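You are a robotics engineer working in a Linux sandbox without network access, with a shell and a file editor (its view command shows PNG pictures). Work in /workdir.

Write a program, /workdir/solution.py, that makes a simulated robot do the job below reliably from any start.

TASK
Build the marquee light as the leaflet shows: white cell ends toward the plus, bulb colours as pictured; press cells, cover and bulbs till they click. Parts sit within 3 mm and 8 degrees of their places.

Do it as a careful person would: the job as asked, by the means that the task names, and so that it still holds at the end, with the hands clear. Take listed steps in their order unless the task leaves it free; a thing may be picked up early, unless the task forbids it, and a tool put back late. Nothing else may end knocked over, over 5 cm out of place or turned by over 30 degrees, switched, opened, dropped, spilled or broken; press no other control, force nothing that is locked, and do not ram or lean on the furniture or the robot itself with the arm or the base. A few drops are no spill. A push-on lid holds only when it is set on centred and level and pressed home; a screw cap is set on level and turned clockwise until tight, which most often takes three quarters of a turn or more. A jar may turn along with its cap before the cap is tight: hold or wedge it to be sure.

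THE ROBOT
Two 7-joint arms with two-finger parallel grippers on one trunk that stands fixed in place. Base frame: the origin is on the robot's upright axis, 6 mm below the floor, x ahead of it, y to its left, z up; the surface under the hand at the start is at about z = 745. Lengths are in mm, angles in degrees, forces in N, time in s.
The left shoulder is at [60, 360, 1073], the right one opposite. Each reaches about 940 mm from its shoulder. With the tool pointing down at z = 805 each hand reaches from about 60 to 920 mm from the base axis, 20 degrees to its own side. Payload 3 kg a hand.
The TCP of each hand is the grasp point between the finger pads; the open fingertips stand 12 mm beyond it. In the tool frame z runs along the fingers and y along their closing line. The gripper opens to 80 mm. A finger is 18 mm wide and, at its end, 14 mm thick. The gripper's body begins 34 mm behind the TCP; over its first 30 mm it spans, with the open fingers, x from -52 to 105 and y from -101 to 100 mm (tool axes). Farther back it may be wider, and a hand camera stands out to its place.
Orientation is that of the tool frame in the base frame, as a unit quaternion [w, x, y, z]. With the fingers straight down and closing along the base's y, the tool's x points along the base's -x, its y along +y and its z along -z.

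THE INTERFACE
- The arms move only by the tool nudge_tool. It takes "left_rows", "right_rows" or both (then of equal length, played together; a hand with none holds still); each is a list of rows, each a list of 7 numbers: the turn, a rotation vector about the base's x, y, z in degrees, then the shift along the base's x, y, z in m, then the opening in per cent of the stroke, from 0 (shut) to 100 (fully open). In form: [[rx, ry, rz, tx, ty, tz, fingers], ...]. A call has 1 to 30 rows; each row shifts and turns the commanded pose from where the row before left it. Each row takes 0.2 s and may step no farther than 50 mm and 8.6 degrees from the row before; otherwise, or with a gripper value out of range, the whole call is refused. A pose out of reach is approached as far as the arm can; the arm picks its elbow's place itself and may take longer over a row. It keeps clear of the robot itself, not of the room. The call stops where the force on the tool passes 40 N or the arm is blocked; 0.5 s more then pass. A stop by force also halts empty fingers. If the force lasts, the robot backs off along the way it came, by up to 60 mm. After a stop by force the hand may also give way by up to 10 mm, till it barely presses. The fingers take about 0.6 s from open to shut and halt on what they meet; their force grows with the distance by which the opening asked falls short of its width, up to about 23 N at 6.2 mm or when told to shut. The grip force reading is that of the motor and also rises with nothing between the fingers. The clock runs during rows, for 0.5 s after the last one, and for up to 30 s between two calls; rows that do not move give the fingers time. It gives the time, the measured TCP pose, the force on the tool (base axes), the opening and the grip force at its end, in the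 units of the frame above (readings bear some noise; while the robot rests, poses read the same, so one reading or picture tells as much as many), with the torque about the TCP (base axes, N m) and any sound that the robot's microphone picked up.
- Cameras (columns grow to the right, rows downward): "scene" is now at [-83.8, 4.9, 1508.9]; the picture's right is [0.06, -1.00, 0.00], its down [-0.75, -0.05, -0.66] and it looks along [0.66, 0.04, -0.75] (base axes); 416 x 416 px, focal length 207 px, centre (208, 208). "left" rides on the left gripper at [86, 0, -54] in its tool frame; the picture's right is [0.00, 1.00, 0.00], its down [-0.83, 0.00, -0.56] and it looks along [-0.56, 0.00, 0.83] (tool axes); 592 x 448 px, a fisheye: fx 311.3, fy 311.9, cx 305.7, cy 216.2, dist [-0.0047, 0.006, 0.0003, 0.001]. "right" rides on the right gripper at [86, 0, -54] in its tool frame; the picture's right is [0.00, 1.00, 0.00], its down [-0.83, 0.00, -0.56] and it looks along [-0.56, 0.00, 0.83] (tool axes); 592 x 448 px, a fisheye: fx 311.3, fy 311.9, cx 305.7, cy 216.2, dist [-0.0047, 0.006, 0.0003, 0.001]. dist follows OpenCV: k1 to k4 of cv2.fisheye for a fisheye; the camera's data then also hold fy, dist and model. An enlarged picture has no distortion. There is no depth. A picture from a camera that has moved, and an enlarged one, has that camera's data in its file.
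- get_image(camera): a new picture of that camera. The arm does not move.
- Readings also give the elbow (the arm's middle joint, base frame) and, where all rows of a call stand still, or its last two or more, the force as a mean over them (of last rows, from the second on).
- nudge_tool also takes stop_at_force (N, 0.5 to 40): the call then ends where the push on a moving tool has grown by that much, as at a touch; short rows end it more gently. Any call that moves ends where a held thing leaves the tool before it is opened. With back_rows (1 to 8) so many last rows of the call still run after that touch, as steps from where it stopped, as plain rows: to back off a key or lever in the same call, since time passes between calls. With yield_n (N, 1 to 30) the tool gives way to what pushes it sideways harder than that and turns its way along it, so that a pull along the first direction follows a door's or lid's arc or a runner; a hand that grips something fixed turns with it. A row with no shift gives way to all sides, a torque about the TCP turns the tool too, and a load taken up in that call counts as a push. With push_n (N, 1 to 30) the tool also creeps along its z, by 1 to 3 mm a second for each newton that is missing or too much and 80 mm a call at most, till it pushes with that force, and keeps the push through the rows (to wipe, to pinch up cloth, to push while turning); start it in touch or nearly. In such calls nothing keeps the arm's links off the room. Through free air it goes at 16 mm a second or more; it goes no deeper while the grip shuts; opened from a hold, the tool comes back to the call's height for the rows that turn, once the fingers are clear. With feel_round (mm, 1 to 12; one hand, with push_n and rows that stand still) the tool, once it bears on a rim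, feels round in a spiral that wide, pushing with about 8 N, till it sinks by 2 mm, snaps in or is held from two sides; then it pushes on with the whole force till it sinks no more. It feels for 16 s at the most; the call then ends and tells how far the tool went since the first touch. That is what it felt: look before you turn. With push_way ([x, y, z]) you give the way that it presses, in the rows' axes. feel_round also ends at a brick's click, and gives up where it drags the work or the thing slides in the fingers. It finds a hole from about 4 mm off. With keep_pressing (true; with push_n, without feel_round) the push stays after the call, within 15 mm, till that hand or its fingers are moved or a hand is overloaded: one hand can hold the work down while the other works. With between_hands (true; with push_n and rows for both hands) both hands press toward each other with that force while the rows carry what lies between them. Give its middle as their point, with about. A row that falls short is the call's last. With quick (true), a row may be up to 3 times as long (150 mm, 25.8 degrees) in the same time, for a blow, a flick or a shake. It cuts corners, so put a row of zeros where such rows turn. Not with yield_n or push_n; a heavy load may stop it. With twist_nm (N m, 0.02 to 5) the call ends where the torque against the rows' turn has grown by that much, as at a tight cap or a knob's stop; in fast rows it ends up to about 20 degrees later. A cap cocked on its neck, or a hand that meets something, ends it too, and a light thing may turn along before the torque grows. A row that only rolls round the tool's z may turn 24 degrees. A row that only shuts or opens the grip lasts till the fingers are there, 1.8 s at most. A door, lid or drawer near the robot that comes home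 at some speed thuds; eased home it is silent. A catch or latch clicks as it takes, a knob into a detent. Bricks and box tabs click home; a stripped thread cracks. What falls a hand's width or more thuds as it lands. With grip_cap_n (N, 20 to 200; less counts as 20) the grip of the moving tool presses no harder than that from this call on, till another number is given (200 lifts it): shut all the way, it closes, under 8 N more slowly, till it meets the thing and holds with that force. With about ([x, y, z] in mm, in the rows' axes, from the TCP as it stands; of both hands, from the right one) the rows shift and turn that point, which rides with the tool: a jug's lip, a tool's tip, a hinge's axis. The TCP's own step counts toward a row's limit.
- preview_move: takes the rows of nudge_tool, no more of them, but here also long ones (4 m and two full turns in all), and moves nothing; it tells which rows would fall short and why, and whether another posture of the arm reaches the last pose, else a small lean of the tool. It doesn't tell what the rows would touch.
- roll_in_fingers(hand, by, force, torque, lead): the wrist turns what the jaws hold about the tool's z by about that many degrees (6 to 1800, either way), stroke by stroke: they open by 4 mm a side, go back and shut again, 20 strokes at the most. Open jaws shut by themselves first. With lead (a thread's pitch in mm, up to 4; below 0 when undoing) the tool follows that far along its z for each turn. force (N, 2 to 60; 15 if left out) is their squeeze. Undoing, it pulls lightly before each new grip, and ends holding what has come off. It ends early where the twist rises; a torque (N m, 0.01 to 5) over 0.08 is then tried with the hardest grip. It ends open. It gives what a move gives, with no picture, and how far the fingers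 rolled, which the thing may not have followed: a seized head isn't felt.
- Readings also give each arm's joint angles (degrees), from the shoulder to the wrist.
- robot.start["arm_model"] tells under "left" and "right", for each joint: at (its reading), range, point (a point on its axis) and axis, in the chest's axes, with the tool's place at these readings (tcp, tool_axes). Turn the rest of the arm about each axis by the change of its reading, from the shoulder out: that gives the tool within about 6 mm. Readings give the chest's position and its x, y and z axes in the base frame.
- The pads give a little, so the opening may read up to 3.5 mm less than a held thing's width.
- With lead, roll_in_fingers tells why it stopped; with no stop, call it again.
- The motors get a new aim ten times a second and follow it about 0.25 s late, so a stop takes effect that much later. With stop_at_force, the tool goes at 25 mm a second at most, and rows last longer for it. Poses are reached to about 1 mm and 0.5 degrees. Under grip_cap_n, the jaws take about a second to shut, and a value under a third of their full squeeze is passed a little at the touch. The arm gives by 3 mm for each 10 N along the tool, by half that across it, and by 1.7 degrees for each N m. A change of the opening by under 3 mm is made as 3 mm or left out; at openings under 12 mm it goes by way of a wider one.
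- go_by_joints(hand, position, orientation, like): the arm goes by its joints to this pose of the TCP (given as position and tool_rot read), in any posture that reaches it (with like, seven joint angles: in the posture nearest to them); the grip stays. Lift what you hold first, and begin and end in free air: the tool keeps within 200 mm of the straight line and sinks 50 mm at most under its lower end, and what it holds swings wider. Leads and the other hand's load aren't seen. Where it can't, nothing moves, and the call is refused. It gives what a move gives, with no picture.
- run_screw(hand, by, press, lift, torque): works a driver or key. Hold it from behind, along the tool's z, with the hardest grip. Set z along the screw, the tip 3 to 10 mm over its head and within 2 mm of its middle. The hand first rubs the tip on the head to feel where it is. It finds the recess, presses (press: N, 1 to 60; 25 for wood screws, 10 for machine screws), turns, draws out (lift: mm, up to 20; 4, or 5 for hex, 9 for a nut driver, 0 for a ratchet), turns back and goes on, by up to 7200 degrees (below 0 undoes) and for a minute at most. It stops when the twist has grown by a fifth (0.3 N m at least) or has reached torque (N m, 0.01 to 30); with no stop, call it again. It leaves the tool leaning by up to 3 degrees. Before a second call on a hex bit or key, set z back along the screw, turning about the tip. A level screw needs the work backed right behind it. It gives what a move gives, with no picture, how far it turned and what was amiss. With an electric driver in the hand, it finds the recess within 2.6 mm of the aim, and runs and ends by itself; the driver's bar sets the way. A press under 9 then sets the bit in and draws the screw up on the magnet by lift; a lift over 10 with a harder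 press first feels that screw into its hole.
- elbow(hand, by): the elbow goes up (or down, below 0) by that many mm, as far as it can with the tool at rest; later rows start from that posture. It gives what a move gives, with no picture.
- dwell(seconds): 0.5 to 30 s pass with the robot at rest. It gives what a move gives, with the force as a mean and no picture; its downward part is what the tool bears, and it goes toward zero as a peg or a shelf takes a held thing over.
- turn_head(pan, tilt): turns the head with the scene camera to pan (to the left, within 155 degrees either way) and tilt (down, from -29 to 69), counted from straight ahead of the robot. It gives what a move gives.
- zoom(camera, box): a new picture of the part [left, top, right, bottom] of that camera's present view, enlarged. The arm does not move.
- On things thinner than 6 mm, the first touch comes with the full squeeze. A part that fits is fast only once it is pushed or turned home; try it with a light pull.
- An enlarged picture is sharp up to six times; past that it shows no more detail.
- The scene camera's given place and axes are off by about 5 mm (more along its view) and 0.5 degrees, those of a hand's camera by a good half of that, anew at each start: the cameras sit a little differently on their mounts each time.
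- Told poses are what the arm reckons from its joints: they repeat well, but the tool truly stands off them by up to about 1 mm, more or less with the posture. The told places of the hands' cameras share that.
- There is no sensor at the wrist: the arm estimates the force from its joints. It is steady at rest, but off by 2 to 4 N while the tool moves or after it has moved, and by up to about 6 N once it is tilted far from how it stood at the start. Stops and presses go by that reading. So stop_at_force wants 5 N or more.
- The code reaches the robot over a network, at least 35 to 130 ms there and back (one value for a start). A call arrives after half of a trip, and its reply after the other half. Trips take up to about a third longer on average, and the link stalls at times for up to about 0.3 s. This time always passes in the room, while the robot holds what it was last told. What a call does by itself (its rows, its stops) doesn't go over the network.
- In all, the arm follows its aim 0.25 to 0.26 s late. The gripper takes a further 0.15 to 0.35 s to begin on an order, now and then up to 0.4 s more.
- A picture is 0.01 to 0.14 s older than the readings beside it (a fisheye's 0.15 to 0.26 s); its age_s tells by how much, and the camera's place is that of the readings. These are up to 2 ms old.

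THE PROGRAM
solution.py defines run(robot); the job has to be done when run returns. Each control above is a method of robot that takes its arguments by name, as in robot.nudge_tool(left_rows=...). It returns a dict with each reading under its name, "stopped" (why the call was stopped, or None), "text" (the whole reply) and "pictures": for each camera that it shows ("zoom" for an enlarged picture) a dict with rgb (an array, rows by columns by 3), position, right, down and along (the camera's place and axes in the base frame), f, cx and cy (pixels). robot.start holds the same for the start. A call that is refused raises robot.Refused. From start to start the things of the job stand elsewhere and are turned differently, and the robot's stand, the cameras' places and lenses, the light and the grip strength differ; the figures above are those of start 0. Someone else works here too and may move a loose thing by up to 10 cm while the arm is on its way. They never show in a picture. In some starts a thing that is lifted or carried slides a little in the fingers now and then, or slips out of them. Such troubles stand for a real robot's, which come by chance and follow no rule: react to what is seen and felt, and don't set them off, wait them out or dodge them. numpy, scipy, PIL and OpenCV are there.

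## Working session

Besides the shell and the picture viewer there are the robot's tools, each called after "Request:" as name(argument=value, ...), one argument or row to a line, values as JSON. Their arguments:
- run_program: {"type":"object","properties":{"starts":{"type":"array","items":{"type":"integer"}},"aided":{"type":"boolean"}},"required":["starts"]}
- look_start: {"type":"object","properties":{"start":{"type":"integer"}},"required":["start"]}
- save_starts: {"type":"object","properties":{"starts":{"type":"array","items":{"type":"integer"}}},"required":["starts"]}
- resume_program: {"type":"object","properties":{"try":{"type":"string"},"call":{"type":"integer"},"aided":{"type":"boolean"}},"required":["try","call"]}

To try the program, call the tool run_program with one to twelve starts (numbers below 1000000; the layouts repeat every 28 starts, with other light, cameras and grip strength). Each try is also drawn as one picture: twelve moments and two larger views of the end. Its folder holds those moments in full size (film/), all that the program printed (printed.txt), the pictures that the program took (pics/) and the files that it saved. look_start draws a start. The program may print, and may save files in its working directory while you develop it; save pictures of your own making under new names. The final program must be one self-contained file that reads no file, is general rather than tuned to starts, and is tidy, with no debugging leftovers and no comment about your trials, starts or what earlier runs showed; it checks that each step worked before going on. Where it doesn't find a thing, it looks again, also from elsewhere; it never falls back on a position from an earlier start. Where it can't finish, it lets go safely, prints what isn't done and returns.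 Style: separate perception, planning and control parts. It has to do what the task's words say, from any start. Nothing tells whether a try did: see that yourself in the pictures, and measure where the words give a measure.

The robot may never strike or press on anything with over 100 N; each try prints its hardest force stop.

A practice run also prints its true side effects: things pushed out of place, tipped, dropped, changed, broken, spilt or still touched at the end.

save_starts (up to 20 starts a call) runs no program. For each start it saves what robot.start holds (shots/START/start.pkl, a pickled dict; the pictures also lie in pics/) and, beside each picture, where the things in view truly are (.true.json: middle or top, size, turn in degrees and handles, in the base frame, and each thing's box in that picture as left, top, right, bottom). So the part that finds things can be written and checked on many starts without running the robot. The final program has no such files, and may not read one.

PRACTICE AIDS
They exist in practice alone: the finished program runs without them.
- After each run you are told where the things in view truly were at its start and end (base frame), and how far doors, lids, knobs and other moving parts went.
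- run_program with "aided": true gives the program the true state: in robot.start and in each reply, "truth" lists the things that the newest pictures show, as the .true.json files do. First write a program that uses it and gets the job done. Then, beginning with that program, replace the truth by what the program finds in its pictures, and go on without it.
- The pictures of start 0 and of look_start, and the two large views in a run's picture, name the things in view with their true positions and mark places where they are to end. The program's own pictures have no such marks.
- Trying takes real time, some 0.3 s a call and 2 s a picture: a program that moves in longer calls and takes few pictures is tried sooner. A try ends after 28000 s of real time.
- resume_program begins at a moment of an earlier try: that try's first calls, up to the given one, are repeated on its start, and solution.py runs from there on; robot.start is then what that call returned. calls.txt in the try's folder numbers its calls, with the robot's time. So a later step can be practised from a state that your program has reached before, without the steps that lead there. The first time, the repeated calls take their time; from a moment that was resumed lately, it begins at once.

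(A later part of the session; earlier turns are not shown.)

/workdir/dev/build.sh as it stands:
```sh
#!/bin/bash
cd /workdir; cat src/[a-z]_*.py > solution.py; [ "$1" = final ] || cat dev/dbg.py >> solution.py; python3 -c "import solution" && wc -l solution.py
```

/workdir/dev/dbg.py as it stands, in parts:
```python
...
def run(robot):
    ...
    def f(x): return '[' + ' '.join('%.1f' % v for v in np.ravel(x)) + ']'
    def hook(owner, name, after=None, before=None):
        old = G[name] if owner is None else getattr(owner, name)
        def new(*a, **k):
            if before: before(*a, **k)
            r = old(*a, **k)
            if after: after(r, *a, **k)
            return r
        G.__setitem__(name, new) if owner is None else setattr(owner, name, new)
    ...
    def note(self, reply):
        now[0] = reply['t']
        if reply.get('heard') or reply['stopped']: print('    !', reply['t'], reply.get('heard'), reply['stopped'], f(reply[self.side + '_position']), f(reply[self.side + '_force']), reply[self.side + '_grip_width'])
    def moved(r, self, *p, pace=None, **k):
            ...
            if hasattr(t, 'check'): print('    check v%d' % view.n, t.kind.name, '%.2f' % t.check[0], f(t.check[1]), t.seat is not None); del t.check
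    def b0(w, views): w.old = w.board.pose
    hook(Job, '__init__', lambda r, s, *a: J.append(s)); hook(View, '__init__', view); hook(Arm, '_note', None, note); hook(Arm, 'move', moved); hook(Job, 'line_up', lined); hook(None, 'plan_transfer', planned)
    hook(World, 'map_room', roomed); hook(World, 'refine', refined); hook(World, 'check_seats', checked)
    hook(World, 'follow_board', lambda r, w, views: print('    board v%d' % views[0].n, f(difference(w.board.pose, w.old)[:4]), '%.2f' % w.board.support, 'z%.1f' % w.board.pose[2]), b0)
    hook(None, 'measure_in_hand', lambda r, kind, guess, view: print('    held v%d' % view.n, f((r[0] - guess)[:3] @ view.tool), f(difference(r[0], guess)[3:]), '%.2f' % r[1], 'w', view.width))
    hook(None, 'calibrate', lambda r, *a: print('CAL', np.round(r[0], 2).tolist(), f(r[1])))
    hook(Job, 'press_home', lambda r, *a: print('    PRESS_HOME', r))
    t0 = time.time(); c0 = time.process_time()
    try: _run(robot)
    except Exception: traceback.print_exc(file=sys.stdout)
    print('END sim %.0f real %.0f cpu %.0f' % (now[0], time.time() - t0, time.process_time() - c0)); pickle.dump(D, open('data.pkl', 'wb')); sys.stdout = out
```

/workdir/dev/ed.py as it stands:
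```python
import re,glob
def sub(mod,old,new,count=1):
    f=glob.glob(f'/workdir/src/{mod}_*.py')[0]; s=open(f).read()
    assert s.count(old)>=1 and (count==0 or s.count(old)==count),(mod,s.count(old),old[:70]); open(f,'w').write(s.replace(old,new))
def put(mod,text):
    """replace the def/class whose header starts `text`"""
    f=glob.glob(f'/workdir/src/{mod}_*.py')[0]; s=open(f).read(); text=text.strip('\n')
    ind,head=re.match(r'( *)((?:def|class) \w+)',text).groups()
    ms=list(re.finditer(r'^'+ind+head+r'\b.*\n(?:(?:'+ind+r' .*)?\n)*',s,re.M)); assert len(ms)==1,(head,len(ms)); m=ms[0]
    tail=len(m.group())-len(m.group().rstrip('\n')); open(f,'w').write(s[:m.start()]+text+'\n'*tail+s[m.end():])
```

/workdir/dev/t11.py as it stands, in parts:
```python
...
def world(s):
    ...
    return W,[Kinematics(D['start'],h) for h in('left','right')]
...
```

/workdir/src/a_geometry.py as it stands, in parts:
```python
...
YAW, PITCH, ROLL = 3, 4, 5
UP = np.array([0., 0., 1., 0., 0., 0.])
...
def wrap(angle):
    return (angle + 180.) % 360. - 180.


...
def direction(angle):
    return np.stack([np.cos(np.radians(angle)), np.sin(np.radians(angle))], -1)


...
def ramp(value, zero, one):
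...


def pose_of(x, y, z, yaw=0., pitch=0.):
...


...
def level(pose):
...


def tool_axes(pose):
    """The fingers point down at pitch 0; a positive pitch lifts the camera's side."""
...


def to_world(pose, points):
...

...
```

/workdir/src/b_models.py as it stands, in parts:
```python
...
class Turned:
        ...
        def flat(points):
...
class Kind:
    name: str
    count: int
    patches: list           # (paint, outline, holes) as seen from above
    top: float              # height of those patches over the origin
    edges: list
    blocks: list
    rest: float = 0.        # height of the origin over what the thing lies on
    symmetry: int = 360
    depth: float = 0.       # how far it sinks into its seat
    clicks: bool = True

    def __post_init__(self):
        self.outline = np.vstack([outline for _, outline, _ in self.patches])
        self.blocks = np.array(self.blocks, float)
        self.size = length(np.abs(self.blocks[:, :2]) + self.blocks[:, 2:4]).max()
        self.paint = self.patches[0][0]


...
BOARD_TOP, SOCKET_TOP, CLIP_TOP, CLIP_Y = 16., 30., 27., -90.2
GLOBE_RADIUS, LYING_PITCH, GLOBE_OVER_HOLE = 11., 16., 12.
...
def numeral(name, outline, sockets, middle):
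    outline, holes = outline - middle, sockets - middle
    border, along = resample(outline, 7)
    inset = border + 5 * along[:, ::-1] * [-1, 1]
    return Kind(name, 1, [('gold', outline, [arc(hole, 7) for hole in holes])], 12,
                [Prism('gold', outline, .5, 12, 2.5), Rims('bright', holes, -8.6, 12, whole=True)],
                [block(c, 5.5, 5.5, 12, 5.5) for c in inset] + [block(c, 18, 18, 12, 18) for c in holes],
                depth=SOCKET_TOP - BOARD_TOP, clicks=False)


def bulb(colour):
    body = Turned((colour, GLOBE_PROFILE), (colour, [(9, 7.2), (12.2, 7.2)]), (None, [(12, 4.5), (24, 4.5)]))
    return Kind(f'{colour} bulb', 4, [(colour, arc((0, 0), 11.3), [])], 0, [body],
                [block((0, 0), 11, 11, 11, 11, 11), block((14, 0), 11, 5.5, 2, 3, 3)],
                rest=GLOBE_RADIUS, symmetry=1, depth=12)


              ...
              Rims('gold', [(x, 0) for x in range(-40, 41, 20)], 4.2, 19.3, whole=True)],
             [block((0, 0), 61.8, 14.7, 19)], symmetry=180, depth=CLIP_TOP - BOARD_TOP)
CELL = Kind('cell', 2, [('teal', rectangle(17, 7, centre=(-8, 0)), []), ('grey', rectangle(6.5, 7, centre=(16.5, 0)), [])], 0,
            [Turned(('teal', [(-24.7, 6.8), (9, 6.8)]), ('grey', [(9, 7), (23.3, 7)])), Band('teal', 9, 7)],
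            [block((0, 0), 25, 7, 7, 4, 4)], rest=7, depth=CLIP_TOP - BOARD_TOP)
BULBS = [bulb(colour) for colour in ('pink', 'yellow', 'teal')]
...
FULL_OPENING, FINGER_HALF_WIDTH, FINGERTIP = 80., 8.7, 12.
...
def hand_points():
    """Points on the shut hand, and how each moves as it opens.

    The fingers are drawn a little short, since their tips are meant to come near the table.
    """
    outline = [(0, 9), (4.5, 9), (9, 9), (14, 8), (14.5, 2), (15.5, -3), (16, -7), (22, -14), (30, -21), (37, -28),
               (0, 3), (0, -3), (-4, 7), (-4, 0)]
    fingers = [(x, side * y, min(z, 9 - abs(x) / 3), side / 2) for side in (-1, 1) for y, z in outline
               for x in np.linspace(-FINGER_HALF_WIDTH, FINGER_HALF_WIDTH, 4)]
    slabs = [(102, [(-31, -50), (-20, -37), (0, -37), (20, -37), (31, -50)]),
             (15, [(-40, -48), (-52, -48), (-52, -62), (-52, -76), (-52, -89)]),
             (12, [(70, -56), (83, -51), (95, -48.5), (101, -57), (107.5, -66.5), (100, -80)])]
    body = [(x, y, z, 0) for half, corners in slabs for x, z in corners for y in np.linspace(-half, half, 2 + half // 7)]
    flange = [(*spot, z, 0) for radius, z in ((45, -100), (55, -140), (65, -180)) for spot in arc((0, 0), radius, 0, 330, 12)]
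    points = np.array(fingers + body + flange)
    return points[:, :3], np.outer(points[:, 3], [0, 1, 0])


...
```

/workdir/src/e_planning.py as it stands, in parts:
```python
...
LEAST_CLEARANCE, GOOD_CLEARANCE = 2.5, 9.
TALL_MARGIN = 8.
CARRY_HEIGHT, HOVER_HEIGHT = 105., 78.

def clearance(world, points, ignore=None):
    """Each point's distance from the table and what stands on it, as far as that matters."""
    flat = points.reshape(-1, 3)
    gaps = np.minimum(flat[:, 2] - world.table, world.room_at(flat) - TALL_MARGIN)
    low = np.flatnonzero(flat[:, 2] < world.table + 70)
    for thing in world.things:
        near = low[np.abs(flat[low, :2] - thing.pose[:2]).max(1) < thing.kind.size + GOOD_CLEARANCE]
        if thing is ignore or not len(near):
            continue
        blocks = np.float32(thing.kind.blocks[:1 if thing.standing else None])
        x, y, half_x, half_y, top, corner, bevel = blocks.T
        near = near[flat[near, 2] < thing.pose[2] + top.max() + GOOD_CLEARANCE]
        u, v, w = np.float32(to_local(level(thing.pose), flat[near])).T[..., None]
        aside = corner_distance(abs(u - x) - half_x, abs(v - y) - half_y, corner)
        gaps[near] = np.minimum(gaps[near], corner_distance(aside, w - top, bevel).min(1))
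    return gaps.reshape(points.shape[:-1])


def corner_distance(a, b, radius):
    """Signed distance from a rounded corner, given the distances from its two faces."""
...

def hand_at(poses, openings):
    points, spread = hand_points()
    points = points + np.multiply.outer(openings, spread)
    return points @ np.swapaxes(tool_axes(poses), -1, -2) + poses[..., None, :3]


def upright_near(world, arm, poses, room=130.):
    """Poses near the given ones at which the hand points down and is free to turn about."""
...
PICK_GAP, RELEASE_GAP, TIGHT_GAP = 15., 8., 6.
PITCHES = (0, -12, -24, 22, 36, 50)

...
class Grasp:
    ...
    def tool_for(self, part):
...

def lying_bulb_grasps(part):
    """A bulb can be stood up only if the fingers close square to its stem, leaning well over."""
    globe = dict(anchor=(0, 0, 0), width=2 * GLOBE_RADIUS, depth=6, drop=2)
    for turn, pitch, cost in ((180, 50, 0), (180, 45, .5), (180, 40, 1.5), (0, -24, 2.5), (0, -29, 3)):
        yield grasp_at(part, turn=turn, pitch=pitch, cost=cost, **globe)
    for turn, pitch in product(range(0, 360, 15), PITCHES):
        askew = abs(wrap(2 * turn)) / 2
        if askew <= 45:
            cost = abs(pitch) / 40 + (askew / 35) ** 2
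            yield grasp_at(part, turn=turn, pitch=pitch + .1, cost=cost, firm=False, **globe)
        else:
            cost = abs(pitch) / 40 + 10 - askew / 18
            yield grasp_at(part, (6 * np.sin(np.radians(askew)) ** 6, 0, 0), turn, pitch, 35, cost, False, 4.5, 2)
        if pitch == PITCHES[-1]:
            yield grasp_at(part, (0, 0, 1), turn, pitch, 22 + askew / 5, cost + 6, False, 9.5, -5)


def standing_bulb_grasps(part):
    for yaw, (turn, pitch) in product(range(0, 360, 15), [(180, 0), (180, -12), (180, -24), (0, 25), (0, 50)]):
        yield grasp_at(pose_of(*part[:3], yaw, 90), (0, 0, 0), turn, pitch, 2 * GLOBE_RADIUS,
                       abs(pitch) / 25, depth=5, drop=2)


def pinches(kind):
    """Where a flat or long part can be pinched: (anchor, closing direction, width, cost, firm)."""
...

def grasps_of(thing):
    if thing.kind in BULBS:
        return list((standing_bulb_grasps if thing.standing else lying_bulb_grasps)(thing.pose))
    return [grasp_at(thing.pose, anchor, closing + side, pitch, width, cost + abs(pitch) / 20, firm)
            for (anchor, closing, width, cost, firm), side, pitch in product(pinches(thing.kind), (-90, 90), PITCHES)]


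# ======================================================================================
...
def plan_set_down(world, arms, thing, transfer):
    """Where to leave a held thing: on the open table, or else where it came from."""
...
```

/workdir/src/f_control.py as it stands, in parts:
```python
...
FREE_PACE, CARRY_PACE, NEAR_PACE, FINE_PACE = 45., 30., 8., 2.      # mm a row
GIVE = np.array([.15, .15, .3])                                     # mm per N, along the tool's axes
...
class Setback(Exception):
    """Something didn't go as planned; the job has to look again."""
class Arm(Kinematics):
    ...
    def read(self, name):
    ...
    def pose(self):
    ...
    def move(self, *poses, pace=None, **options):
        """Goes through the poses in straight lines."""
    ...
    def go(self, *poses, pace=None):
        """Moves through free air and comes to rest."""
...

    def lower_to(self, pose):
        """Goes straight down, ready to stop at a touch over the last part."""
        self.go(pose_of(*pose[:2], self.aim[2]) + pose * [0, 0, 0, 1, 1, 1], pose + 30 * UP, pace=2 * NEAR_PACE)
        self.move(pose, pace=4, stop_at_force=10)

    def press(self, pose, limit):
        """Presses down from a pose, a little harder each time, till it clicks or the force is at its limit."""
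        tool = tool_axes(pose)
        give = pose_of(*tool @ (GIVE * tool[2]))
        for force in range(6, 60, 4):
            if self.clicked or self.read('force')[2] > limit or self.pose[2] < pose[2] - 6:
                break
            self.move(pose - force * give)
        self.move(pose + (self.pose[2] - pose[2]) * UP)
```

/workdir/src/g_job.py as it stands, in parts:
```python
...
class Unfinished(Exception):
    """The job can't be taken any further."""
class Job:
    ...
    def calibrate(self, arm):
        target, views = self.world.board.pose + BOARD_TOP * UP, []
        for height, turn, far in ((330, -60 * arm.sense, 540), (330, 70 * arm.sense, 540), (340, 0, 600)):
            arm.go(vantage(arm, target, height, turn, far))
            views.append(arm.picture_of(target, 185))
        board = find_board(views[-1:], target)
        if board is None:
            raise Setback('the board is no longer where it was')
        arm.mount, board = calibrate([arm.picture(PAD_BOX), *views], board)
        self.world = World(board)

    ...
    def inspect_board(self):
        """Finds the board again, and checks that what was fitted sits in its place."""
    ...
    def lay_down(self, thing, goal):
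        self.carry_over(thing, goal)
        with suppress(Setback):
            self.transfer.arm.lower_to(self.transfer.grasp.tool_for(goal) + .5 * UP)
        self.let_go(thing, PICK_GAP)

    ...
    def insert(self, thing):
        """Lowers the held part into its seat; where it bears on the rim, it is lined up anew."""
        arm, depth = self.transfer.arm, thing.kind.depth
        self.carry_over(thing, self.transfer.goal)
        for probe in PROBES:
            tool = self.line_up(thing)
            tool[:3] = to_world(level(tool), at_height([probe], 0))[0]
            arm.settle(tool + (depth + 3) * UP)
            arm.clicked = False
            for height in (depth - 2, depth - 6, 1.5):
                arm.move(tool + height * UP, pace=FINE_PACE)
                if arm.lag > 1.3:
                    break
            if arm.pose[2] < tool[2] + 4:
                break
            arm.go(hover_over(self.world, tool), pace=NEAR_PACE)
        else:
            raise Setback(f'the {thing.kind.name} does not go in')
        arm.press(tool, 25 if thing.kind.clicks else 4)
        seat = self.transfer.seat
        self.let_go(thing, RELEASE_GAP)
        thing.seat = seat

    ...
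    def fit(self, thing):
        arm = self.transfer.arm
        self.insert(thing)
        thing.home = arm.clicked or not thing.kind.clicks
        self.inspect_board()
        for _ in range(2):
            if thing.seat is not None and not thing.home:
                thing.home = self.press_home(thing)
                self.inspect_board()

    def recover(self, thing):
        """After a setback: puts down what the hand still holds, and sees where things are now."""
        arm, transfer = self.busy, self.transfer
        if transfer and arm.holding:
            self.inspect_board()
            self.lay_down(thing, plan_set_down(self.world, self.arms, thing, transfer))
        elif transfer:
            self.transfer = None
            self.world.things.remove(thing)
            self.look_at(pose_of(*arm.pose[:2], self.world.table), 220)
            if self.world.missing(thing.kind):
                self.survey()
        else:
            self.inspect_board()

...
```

```bash
cd /workdir/runs/016_start50; head -60 log.txt | cut -c1-170; echo; grep -v "^      " log.txt | tail -n +30 | grep -v "^    [bht]" | cut -c1-150 | tail -32; du -sh .
```

```text
CAL [-1.25, -0.73, 5.92, 0.11, -0.04, 0.05] [677.6 -61.4 745.6 73.1 0.0 -0.0]
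CAL [-1.28, -2.02, 2.76, 0.28, -0.08, 0.11] [677.5 -61.7 746.0 73.2 -0.0 -0.0]
SURVEY 60.5 {}
PLAN 0 80.6 cell [831.4 -270.5 753.0 328.3 -0.0 0.0] right c=9.6 r=777 [0.0 0.0 0.0 0.0 0.0 7.0] -> [755.5 -115.5 776.0 73.2 -0.0 -0.0] [-28.9 -90.2]
    hover v17 [-0.5 -0.3 -0.0 0.2 0.0 0.0] 1.00
    board v18 [-1.0 0.2 0.9 0.1] 0.79 z746.9
    held v19 [-0.1 0.1 -1.7] [-0.1 0.3 0.1] 0.96 w 13.0
    tool [754.7 -115.4 775.2 73.3 -0.3 -0.1]
       insert err [0.0 -0.6 0.0] z 9.0 F [-0.4 3.1 0.3] 13.0
       insert err [0.2 -0.6 1.5] z 6.5 F [-0.9 2.1 2.9] 13.0
    board v20 [0.5 -0.1 0.4 -0.1] 0.77 z747.3
    held v21 [0.3 -0.2 -0.2] [-0.0 0.4 0.1] 0.96 w 13.0
    tool [754.9 -115.3 775.3 73.2 -0.7 -0.1]
       insert err [0.2 -0.4 0.3] z 9.3 F [-1.1 1.6 -0.5] 13.0
       insert err [-0.0 -0.3 1.4] z 6.4 F [-1.5 1.1 2.0] 13.0
    board v22 [-0.1 0.2 -0.3 0.1] 0.78 z747.0
    held v23 [0.3 0.3 0.3] [0.1 0.1 0.0] 0.96 w 13.0
    tool [755.2 -114.8 775.3 73.2 -0.8 -0.2]
       insert err [-0.3 -0.0 0.1] z 9.1 F [-0.8 -0.6 0.2] 13.0
       insert err [-0.1 -0.9 1.3] z 6.3 F [-0.4 -1.4 2.8] 13.0
       insert err [0.1 -0.8 3.5] z 5.0 F [-3.4 -4.1 7.5] 13.0
    board v24 [0.5 0.9 0.2 0.4] 0.79 z747.2
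    held v25 [0.1 -0.1 -0.3] [0.0 -1.1 0.0] 1.00 w 13.0
    tool [756.0 -113.2 775.2 73.6 0.3 -0.2]
       insert err [-0.3 -0.2 -0.8] z 8.2 F [1.0 2.0 0.9] 13.0
       insert err [-0.0 -0.1 1.5] z 6.5 F [-0.7 1.6 2.4] 13.0
    board v26 [0.2 -0.2 -0.1 -0.1] 0.78 z747.1
    held v27 [0.2 -0.2 -0.2] [-0.1 0.1 0.1] 1.00 w 13.0
    tool [755.9 -113.3 774.9 73.5 0.2 -0.3]
       insert err [0.5 -0.2 -0.1] z 8.9 F [0.2 0.7 -0.3] 13.0
       insert err [0.9 -0.4 1.7] z 6.7 F [0.2 0.4 2.3] 13.0
    board v28 [-0.0 0.4 -0.1 0.2] 0.79 z747.1
    held v29 [0.2 0.0 0.2] [-0.0 -0.2 0.1] 1.00 w 12.9
    tool [756.2 -112.4 775.0 73.7 0.4 -0.3]
       insert err [0.5 -0.6 0.1] z 9.1 F [-0.1 2.0 0.5] 12.9
       insert err [0.1 -0.3 2.1] z 7.1 F [-2.7 1.4 4.9] 12.9
Trying again: the cell does not go in
    board v30 [0.6 0.0 -1.7 -0.0] 0.96 z745.3
PLAN 1 183.2 cell [435.8 -381.7 753.1 121.6 -0.0 0.0] right c=6.0 r=376 [0.0 0.0 0.0 0.0 0.0 7.0] -> [756.6 -113.4 775.3 73.7 -0.0 -0.0] [-28.9 -90.2]
    hover v33 [-0.2 1.0 0.0 0.1 0.0 0.0] 0.99
    board v34 [-1.0 -0.1 1.7 0.0] 0.80 z747.0
    held v35 [0.7 0.2 -0.7] [-0.2 0.4 0.1] 0.95 w 13.1
    tool [756.1 -112.9 776.3 73.9 -0.4 -0.1]
       insert err [0.4 -0.2 -0.4] z 8.6 F [0.6 1.1 -0.5] 13.1
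       insert err [0.7 -0.2 0.9] z 5.9 F [-1.0 0.9 0.6] 13.1
       insert err [0.4 -0.1 2.9] z 4.4 F [-3.5 -0.1 5.2] 13.1
    board v36 [0.4 0.1 -0.0 -0.0] 0.80 z747.0
    held v37 [0.4 -0.2 -0.2] [0.0 0.2 0.1] 0.96 w 13.1
    tool [756.4 -112.4 776.0 73.9 -0.6 -0.2]
       insert err [-0.3 -0.8 -0.1] z 8.9 F [-0.2 2.9 0.5] 13.1
       insert err [-0.0 -0.5 1.1] z 6.1 F [-0.5 1.7 3.6] 13.1
       insert err [-0.0 -1.0 3.2] z 4.7 F [-3.3 0.6 8.4] 13.1
    board v38 [0.2 0.1 0.1 0.1] 0.78 z747.0
    held v39 [0.1 -0.2 -0.4] [0.1 0.4 0.1] 0.96 w 13.1
    tool [756.5 -112.0 775.7 73.9 -1.0 -0.3]
       insert err [-0.1 -0.6 -0.6] z 8.4 F [0.7 0.3 0.5] 13.1
       insert err [0.2 -0.7 1.4] z 6.4 F [-1.6 -1.4 3.2] 13.0
    board v40 [0.4 0.5 0.2 0.3] 0.77 z747.3
    held v41 [0.1 -0.1 -0.1] [0.1 -0.7 0.0] 0.98 w 13.0
    tool [757.2 -110.9 775.8 74.1 -0.3 -0.4]

    ! 940.7 None stopped in row 8 (right hand): the force on the tool changed by as much as was asked; the commanded pose now lies on the row's line, 
Trying again: stopped in row 8 (right hand): the force on the tool changed by as much as was asked; the commanded pose now lies on the row's line, as 
PLAN 11 955.1 cell [505.6 -430.6 753.1 6.5 -0.0 -0.0] right c=19.2 r=451 [0.0 0.0 0.0 90.0 0.0 7.0] -> [629.7 -222.0 760.0 70.0 0.0 -0.0] table
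PLAN 12 987.8 cell [629.6 -223.9 753.0 339.6 -0.0 -0.0] right c=9.2 r=586 [0.0 0.0 0.0 0.0 0.0 7.0] -> [768.8 -97.8 775.1 78.4 -0.0 -0.0] [-28.9 -90.2
Trying again: the cell does not go in
PLAN 13 1087.9 cell [450.4 -357.0 753.1 80.4 -0.0 0.0] right c=15.0 r=390 [0.0 0.0 0.0 0.0 -24.0 7.0] -> [780.0 -41.2 775.8 78.5 -24.1 -0.0] [28.9 -90
    ! 1100.0 None stopped in row 8 (right hand): the force on the tool passed its limit at 40 N (the readings are from after the stop); the commanded 
Trying again: stopped in row 8 (right hand): the force on the tool passed its limit at 40 N (the readings are from after the stop); the commanded pose
PLAN 14 1114.6 cell [448.6 -437.4 753.1 340.0 -0.0 -0.0] right c=6.0 r=396 [0.0 0.0 0.0 0.0 0.0 7.0] -> [768.8 -96.8 776.2 78.5 -0.0 -0.0] [-28.9 -90.
Trying again: the cell does not go in
    ! 1188.0 thud stopped in row 4 (right hand): the held thing left the tool; the commanded pose is now the measured one [648.6 -76.1 921.7] [-0.2 1.
Trying again: stopped in row 4 (right hand): the held thing left the tool; the commanded pose is now the measured one
PLAN 15 1193.8 cell [678.3 -57.4 766.3 24.0 -5.6 0.0] right c=21.2 r=706 [18.0 0.0 0.0 180.0 0.0 7.0] -> [597.8 -200.9 762.5 -20.0 -0.0 -0.0] table
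PLAN 16 1234.6 cell [613.7 -211.7 753.0 159.8 -0.0 -0.0] right c=9.2 r=573 [0.0 0.0 0.0 0.0 0.0 7.0] -> [770.8 -92.9 775.3 79.5 -0.1 -0.0] [-28.9 -90.
Trying again: the cell does not go in
PLAN 17 1331.8 cell [450.1 -432.7 753.1 340.5 -0.0 0.0] right c=6.1 r=397 [0.0 0.0 0.0 0.0 0.0 7.0] -> [771.6 -91.3 775.7 80.0 -0.1 -0.0] [-28.9 -90.2
    ! 1346.4 None stopped in row 8 (right hand): the held thing left the tool; the commanded pose is now the measured one [574.2 -351.5 851.2] [0.1 -0
Trying again: stopped in row 8 (right hand): the held thing left the tool; the commanded pose is now the measured one
PLAN 18 1353.6 cell [553.9 -343.7 753.1 356.7 -0.0 -0.0] right c=18.1 r=504 [10.0 0.0 0.0 180.0 0.0 7.0] -> [605.4 -203.6 760.0 -20.0 0.0 -0.0] table
PLAN 19 1390.6 cell [613.9 -207.1 753.0 159.9 -0.0 -0.0] right c=9.2 r=575 [0.0 0.0 0.0 0.0 0.0 7.0] -> [771.6 -91.3 775.7 80.0 -0.1 -0.0] [-28.9 -90.
Trying again: the cell does not go in
PLAN 20 1493.5 cell [450.2 -432.5 753.1 339.7 -0.0 0.0] right c=6.1 r=397 [0.0 0.0 0.0 0.0 0.0 7.0] -> [771.6 -88.1 775.7 80.7 -0.1 -0.0] [-28.9 -90.2
Trying again: the cell does not go in
Stopping: the cell could not be fitted
Not done: 2 x cell not fitted
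Not done: 1 x cover not fitted
Not done: 1 x numeral five not fitted
Not done: 1 x numeral one not fitted
Not done: 4 x pink bulb not fitted
Not done: 4 x yellow bulb not fitted
Not done: 4 x teal bulb not fitted
END sim 1593 real 1399 cpu 53
136M	.
```

```bash
cd /workdir/runs/016_start50; grep -n -B3 -A3 "^    !" log.txt | cut -c1-330 | head -60; grep "PLAN" log.txt | cut -c1-120 | head -12
```

```text
72-       insert err [0.0 -0.2 2.5] z 7.5 F [-3.2 1.4 4.3] 13.0
73-Trying again: the cell does not go in
74-    board v46 [0.8 0.4 -1.0 0.2] 0.95 z746.2
75:    ! 273.7 None stopped in row 8 (right hand): the force on the tool changed by as much as was asked; the commanded pose now lies on the row's line, as far along as the tool got [449.7 -370.9 759.5] [0.4 1.7 -0.7] 13.0
76-PLAN 2 282.5 cell [449.3 -372.2 753.1 99.9 -0.0 -0.0] right c=7.3 r=390 [0.0 0.0 0.0 0.0 0.0 7.0] -> [757.4 -111.6 776.2 74.3 -0.0 -0.0] [-28.9 -90.2]
77-    hover v48 [-0.2 1.0 0.1 -0.1 -0.0 0.0] 0.99
78-    board v49 [-0.5 0.0 1.1 0.0] 0.78 z747.2
--
107-       insert err [-0.1 0.1 1.8] z 6.8 F [-2.7 0.0 3.9] 13.1
108-Trying again: the cell does not go in
109-    board v61 [0.0 0.6 -2.6 0.2] 0.95 z744.5
110:    ! 372.5 None stopped in row 8 (right hand): the force on the tool changed by as much as was asked; the commanded pose now lies on the row's line, as far along as the tool got [449.8 -371.2 758.9] [0.4 0.1 1.2] 13.1
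111-PLAN 3 381.5 cell [471.6 -451.1 753.1 60.3 -0.0 -0.0] right c=9.0 r=421 [0.0 0.0 0.0 0.0 0.0 7.0] -> [757.7 -110.0 774.5 74.6 -0.0 -0.0] [-28.9 -90.2]
112-    hover v63 [0.2 0.7 0.1 -0.1 -0.0 0.0] 0.98
113-    board v64 [-0.1 -0.3 1.6 0.0] 0.74 z746.2
--
143-       insert err [-0.3 -0.0 3.3] z 8.3 F [-2.5 0.1 4.8] 13.1
144-Trying again: the cell does not go in
145-    board v76 [0.6 0.2 -1.3 0.1] 0.95 z745.9
146:    ! 465.4 None stopped in row 8 (right hand): the force on the tool changed by as much as was asked; the commanded pose now lies on the row's line, as far along as the tool got [466.6 -431.2 761.2] [0.2 0.1 1.0] 13.0
147-PLAN 4 473.5 cell [449.8 -372.2 753.1 100.0 -0.0 0.0] right c=10.3 r=390 [0.0 0.0 0.0 0.0 0.0 7.0] -> [760.7 -106.8 775.9 75.7 -0.0 -0.0] [-28.9 -90.2]
148-    hover v78 [0.0 1.1 0.1 0.0 -0.0 0.0] 0.99
149-    board v79 [-0.5 0.0 1.2 -0.0] 0.79 z747.2
--
303-    board v146 [0.2 0.1 0.0 -0.1] 0.98 z745.2
304-PLAN 10 928.0 cell [450.3 -357.2 753.1 80.5 -0.0 0.0] right c=12.0 r=390 [0.0 0.0 0.0 0.0 -24.0 7.0] -> [780.3 -42.3 775.5 78.3 -24.0 -0.0] [28.9 -90.2]
305-    hover v148 [-0.0 1.1 0.1 0.0 -0.0 0.0] 0.98
306:    ! 940.7 None stopped in row 8 (right hand): the force on the tool changed by as much as was asked; the commanded pose now lies on the row's line, as far along as the tool got [449.8 -356.9 761.2] [0.2 0.9 0.5] 29.2
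307-Trying again: stopped in row 8 (right hand): the force on the tool changed by as much as was asked; the commanded pose now lies on the row's line, as far along as the tool got
308-    board v149 [-0.1 0.0 -0.2 0.1] 0.98 z745.1
309-PLAN 11 955.1 cell [505.6 -430.6 753.1 6.5 -0.0 -0.0] right c=19.2 r=451 [0.0 0.0 0.0 90.0 0.0 7.0] -> [629.7 -222.0 760.0 70.0 0.0 -0.0] table
--
347-    board v166 [0.1 -0.7 -2.2 -0.0] 0.95 z745.5
348-PLAN 13 1087.9 cell [450.4 -357.0 753.1 80.4 -0.0 0.0] right c=15.0 r=390 [0.0 0.0 0.0 0.0 -24.0 7.0] -> [780.0 -41.2 775.8 78.5 -24.1 -0.0] [28.9 -90.2]
349-    hover v169 [-0.0 0.9 0.1 0.1 -0.0 0.0] 0.99
350:    ! 1100.0 None stopped in row 8 (right hand): the force on the tool passed its limit at 40 N (the readings are from after the stop); the commanded pose is now the measured one [450.1 -356.7 761.5] [1.8 1.6 -0.2] 28.5
351-Trying again: stopped in row 8 (right hand): the force on the tool passed its limit at 40 N (the readings are from after the stop); the commanded pose is now the measured one
352-    board v170 [0.1 0.1 0.7 0.0] 0.98 z746.2
353-PLAN 14 1114.6 cell [448.6 -437.4 753.1 340.0 -0.0 -0.0] right c=6.0 r=396 [0.0 0.0 0.0 0.0 0.0 7.0] -> [768.8 -96.8 776.2 78.5 -0.0 -0.0] [-28.9 -90.2]
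--
387-       insert err [-0.1 -0.2 1.6] z 6.6 F [-2.4 0.5 4.2] 13.1
388-Trying again: the cell does not go in
389-    board v185 [1.1 -0.0 -1.9 0.1] 0.95 z745.3
390:    ! 1188.0 thud stopped in row 4 (right hand): the held thing left the tool; the commanded pose is now the measured one [648.6 -76.1 921.7] [-0.2 1.0 0.6] 0.0
391-Trying again: stopped in row 4 (right hand): the held thing left the tool; the commanded pose is now the measured one
392-PLAN 15 1193.8 cell [678.3 -57.4 766.3 24.0 -5.6 0.0] right c=21.2 r=706 [18.0 0.0 0.0 180.0 0.0 7.0] -> [597.8 -200.9 762.5 -20.0 -0.0 -0.0] table
393-    hover v188 [-0.4 -0.2 3.6 0.1 4.4 0.0] 1.00
--
427-    board v204 [0.4 -0.5 -1.7 0.0] 0.95 z745.7
428-PLAN 17 1331.8 cell [450.1 -432.7 753.1 340.5 -0.0 0.0] right c=6.1 r=397 [0.0 0.0 0.0 0.0 0.0 7.0] -> [771.6 -91.3 775.7 80.0 -0.1 -0.0] [-28.9 -90.2]
429-    hover v207 [-0.2 0.2 0.0 -0.1 -0.0 -0.0] 1.00
430:    ! 1346.4 None stopped in row 8 (right hand): the held thing left the tool; the commanded pose is now the measured one [574.2 -351.5 851.2] [0.1 -0.3 0.0] 0.0
431-Trying again: stopped in row 8 (right hand): the held thing left the tool; the commanded pose is now the measured one
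432-PLAN 18 1353.6 cell [553.9 -343.7 753.1 356.7 -0.0 -0.0] right c=18.1 r=504 [10.0 0.0 0.0 180.0 0.0 7.0] -> [605.4 -203.6 760.0 -20.0 0.0 -0.0] table
433-    hover v210 [-1.0 0.9 0.0 -0.0 0.0 0.0] 0.82
PLAN 0 80.6 cell [831.4 -270.5 753.0 328.3 -0.0 0.0] right c=9.6 r=777 [0.0 0.0 0.0 0.0 0.0 7.0] -> [755.5 -115.5 776.0 
PLAN 1 183.2 cell [435.8 -381.7 753.1 121.6 -0.0 0.0] right c=6.0 r=376 [0.0 0.0 0.0 0.0 0.0 7.0] -> [756.6 -113.4 775.3
PLAN 2 282.5 cell [449.3 -372.2 753.1 99.9 -0.0 -0.0] right c=7.3 r=390 [0.0 0.0 0.0 0.0 0.0 7.0] -> [757.4 -111.6 776.2
PLAN 3 381.5 cell [471.6 -451.1 753.1 60.3 -0.0 -0.0] right c=9.0 r=421 [0.0 0.0 0.0 0.0 0.0 7.0] -> [757.7 -110.0 774.5
PLAN 4 473.5 cell [449.8 -372.2 753.1 100.0 -0.0 0.0] right c=10.3 r=390 [0.0 0.0 0.0 0.0 0.0 7.0] -> [760.7 -106.8 775.
PLAN 5 571.8 cell [465.6 -432.1 753.1 20.1 -0.0 -0.0] right c=6.0 r=412 [0.0 0.0 0.0 0.0 0.0 7.0] -> [763.0 -103.6 775.3
PLAN 6 661.9 cell [450.5 -357.4 753.1 80.1 -0.0 0.0] right c=9.0 r=390 [0.0 0.0 0.0 0.0 0.0 7.0] -> [764.4 -102.1 775.0 
PLAN 7 753.8 cell [450.8 -432.5 753.1 340.3 -0.0 -0.0] right c=6.0 r=397 [0.0 0.0 0.0 0.0 0.0 7.0] -> [765.2 -99.6 775.1
PLAN 8 849.9 cell [449.6 -356.7 753.1 60.2 -0.0 -0.0] right c=8.0 r=390 [0.0 0.0 0.0 0.0 0.0 7.0] -> [768.5 -98.3 775.4 
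PLAN 9 903.1 cell [450.2 -433.0 753.1 339.9 -0.0 -0.0] right c=9.0 r=397 [0.0 0.0 0.0 0.0 0.0 7.0] -> [768.7 -97.9 775.2
PLAN 10 928.0 cell [450.3 -357.2 753.1 80.5 -0.0 0.0] right c=12.0 r=390 [0.0 0.0 0.0 0.0 -24.0 7.0] -> [780.3 -42.3 775
PLAN 11 955.1 cell [505.6 -430.6 753.1 6.5 -0.0 -0.0] right c=19.2 r=451 [0.0 0.0 0.0 90.0 0.0 7.0] -> [629.7 -222.0 760
```

View /workdir/runs/016_start50/film.png

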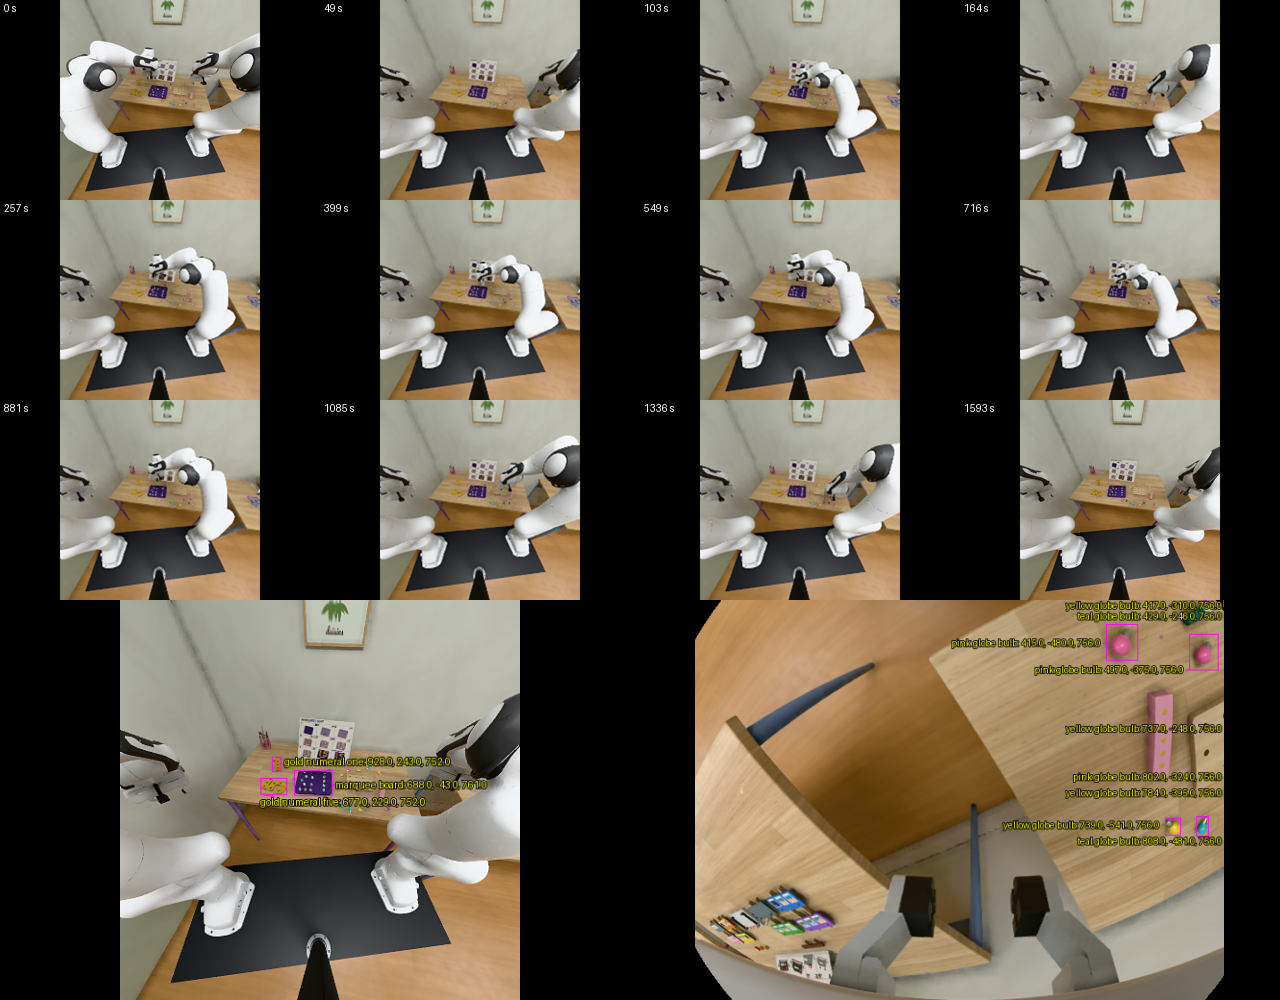

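```bash
cd /workdir/dev && cat > p4.py <<'E'
from ed import *
sub('b',"    clicks: bool = True\n","    catch: float = 0.       # height over the seat from which it has to be pressed till it clicks\n")
sub('b',"depth=SOCKET_TOP - BOARD_TOP, clicks=False)","depth=SOCKET_TOP - BOARD_TOP)")
sub('b',"symmetry=1, depth=12)","symmetry=1, depth=12, catch=2)")
sub('b',"symmetry=180, depth=CLIP_TOP - BOARD_TOP)","symmetry=180, depth=CLIP_TOP - BOARD_TOP, catch=3)")
sub('b',"rest=7, depth=CLIP_TOP - BOARD_TOP)","rest=7, depth=CLIP_TOP - BOARD_TOP, catch=6)")
sub('b',"min(z, 9 - abs(x) / 3), side / 2)","z, side / 2)")
sub('c','.clicks','.catch',0); sub('g','.clicks','.catch',0)
put('e','''
def grasp_at(part, anchor, turn, pitch, width, under, cost=0., firm=True, low_side=2.5):
    """Pinches `anchor` of a level part so that the fingertips reach `under` mm below it.

    A leaning hand holds it toward the lower side of its pads.
    """
    tool = pose_of(*to_world(level(part), np.array([anchor]))[0], part[YAW] + turn, pitch)
    cos, sin = direction(abs(pitch))
    across = low_side * ramp(abs(pitch), 0, 24)
    along = FINGERTIP + ((FINGER_HALF_WIDTH - across) * sin - under) / cos
    tool[:3] -= tool_axes(tool) @ [-np.sign(pitch) * across, 0, max(along, 5)]
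    return Grasp(tool, part, width, cost, firm, (*anchor, turn, pitch, low_side, firm))
''')
put('e','''
def lying_bulb_grasps(part):
    """A bulb can be stood up only if the fingers close square to its stem, leaning well over."""
    middle, width, under = (0, 0, 0), 2 * GLOBE_RADIUS, GLOBE_RADIUS - TIP_GAP
    for turn, pitch, cost in ((180, 50, 0), (180, 45, .5), (180, 40, 1.5), (0, -24, 2.5), (0, -29, 3)):
        yield grasp_at(part, middle, turn, pitch, width, under, cost)
    for turn, pitch in product(range(0, 360, 15), PITCHES):
        askew = abs(wrap(2 * turn)) / 2
        if askew <= 45:
            anchor, span, cost = middle, width, abs(pitch) / 40 + (askew / 35) ** 2
        else:
            anchor, span, cost = (6 * ramp(askew, 45, 80), 0, 0), 35, abs(pitch) / 40 + 10 - askew / 18
        yield grasp_at(part, anchor, turn, pitch, span, under, cost, False)
        if pitch == PITCHES[-1]:
            yield grasp_at(part, anchor, turn, pitch, span, under, cost + 6, False, low_side=-.5)
''')
sub('e',"abs(pitch) / 25, depth=5, drop=2)","GLOBE_RADIUS - TIP_GAP, abs(pitch) / 25)")
put('e','''
def grasps_of(thing):
    if thing.kind in BULBS:
        return list((standing_bulb_grasps if thing.standing else lying_bulb_grasps)(thing.pose))
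    return [grasp_at(thing.pose, anchor, closing + side, pitch, width, 7 - TIP_GAP, cost + abs(pitch) / 12, firm, 5.5)
            for (anchor, closing, width, cost, firm), side, pitch in product(pinches(thing.kind), (-90, 90), PITCHES)]
''')
sub('e',"PITCHES = ","TIP_GAP = 2.2\nPITCHES = ")
put('f','''
    def lower_to(self, pose):
        """Goes straight down, the last part slowly; a touch just short of the pose is the table."""
        self.go(pose + (self.aim[2] - pose[2]) * UP, pose + 30 * UP, pace=2 * NEAR_PACE)
        try:
            self.move(*(pose + height * UP for height in (5, 3.5, 2.4, 1.6, .8, 0)), pace=4, stop_at_force=10)
        except Setback:
            if self.pose[2] > pose[2] + 3:
                raise
            self.move(pose + (self.pose[2] - pose[2] + .8) * UP)
''')
put('f','''
    def press(self, pose, limit):
        """Presses down toward a pose, a little harder each time, till it clicks or the force is at its limit."""
        tool = tool_axes(pose)
        give = pose_of(*tool @ (GIVE * tool[2]))
        for force in range(8, limit + 12, 4):
            if self.clicked or self.read('force')[2] > limit or self.pose[2] < pose[2] - 6:
                break
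            self.move(pose + (self.pose[2] - pose[2]) * UP - force * give, pace=FINE_PACE)
        self.move(pose + (self.pose[2] - pose[2]) * UP)
''')
sub('g',"            self.inspect_board()\n            self.lay_down(thing, plan_set_down(self.world, self.arms, thing, transfer))\n","            self.lay_down(thing, plan_set_down(self.world, self.arms, thing, transfer))\n")
sub('g',"        else:\n            self.inspect_board()\n\n    # The leaflet","        self.inspect_board()\n\n    # The leaflet")
sub('g',"""200)]):
            raise Setback('the board is no longer where it was')""","""200)]):
            self.inspect_board()
            raise Setback('the board is no longer where it was')""")
sub('g',"""            for height in (depth - 2, depth - 6, 1.5):
                arm.move(tool + height * UP, pace=FINE_PACE)
                if arm.lag > 1.3:
                    break
            if arm.pose[2] < tool[2] + 4:""","""            for height in np.maximum([depth - 2, depth - 5, 1], thing.kind.catch - .5):
                arm.move(tool + height * UP, pace=FINE_PACE)
                if arm.lag > 1.5:
                    break
            if arm.pose[2] < tool[2] + thing.kind.catch + 2.7:""")
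sub('g',"        arm.press(tool, 25 if thing.kind.catch else 4)\n","        if thing.kind.catch:\n            arm.press(tool, 25)\n")
sub('g',"tool_for(goal) + .5 * UP","tool_for(goal) + UP")
s=open('dbg.py').read().replace("reply.get('heard'), reply['stopped'], f(","reply.get('heard'), str(reply['stopped']).split(':')[-1][:45], f(").replace("t0 = time.time(); c0","""def limit(*a):
        if len(D['plans']) > 50: raise Unfinished('dev limit')
        if J[0].handled and len(J[0].handled.failed) > 3: raise Unfinished('dev failures')
        D['n'] = D.get('n', 0) + 1
        if D['n'] > 7: raise Unfinished('dev setbacks')
    hook(Job, 'recover', None, limit)
    t0 = time.time(); c0"""); open('dbg.py','w').write(s)
E
python3 p4.py && ./build.sh && python3 t11.py 0 28 30; rm -rf ../runs/016_start50/pics
```

```text
1797 solution.py
28 11s l-12:31l0:9 l36:9 l0:3 l-12:5 l22:6 r50:7 r-12:14l50:4 r45:5 l50:4 r50:4 r-29:8 r40:6 r0:12l50:4 r50:4 l50:4 r0:12l50:4 l-29:9
30 9s l0:9 r-12:23l0:9 l22:4 l-12:5 l-12:5 r40:6 l50:7 r-29:9 r45:5 l0:15l50:4 l40:6 l50:4 !NONE([ 907. -101.  755.  275.   16.   -0.] r=885)!FAIL l-24:8 l45:5 l50:4 l50:4
```

```bash
cd /workdir/dev && cat > p5.py <<'E'
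from ed import *
sub('b','''    """Points on the shut hand, and how each moves as it opens.

    The fingers are drawn a little short, since their tips are meant to come near the table.
    """
    outline = [(0, 9), (4.5, 9), (9, 9), (14, 8), (14.5, 2), (15.5, -3), (16, -7), (22, -14), (30, -21), (37, -28),
               (0, 3), (0, -3), (-4, 7), (-4, 0)]''','''    """Points on the shut hand, and how each moves as it opens."""
    outline = [(0, 12), (4.5, 12), (9, 12), (14, 12), (14, 7), (14.5, 2), (15.5, -3), (16, -7), (22, -14), (30, -21),
               (37, -28), (0, 5), (0, -3), (-3, 9)]''')
put('e','''
def hand_at(poses, openings):
    """Points on the hand; those of the fingers are set higher, as they are meant to come near the table."""
    points, spread = hand_points()
    points = (points + np.multiply.outer(openings, spread)) @ np.swapaxes(tool_axes(poses), -1, -2)
    return points + poses[..., None, :3] + np.outer(np.where(spread[:, 1], 3, -2), UP[:3])
''')
sub('e',"np.minimum(flat[:, 2] - world.table,","np.minimum(HEIGHT_WORTH * (flat[:, 2] - world.table),")
sub('e',"        gaps[near] = np.minimum(gaps[near], corner_distance(aside, w - top, bevel).min(1))","        above = np.maximum(w - top, HEIGHT_WORTH * (w - top))\n        gaps[near] = np.minimum(gaps[near], corner_distance(aside, above, bevel).min(1))")
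sub('e',"TALL_MARGIN = 8.\n","HEIGHT_WORTH = 1.8          # heights are known better than places, so a gap above counts for more\nTALL_MARGIN = 8.\n")
E
python3 p5.py && ./build.sh && python3 t11.py 0 28 30
```

```text
1797 solution.py
28 10s r-24:23l0:3 l0:4 l0:2 l0:1 l0:0 r50:3 r22:7l50:0 r45:2 l45:0 r45:1 r-29:3 r40:3 r0:7l50:0 r50:0 l50:0 r0:7r50:0 r40:4
30 8s l0:3 r-12:14l0:3 l-12:3 l0:0 l0:0 r40:2 l50:4 r-24:3 r45:2 l-12:9l50:0 l40:2 l45:0 !NONE([ 907. -101.  755.  275.   16.   -0.] r=885)!FAIL l-24:4 l45:1 l50:0 l50:0
```

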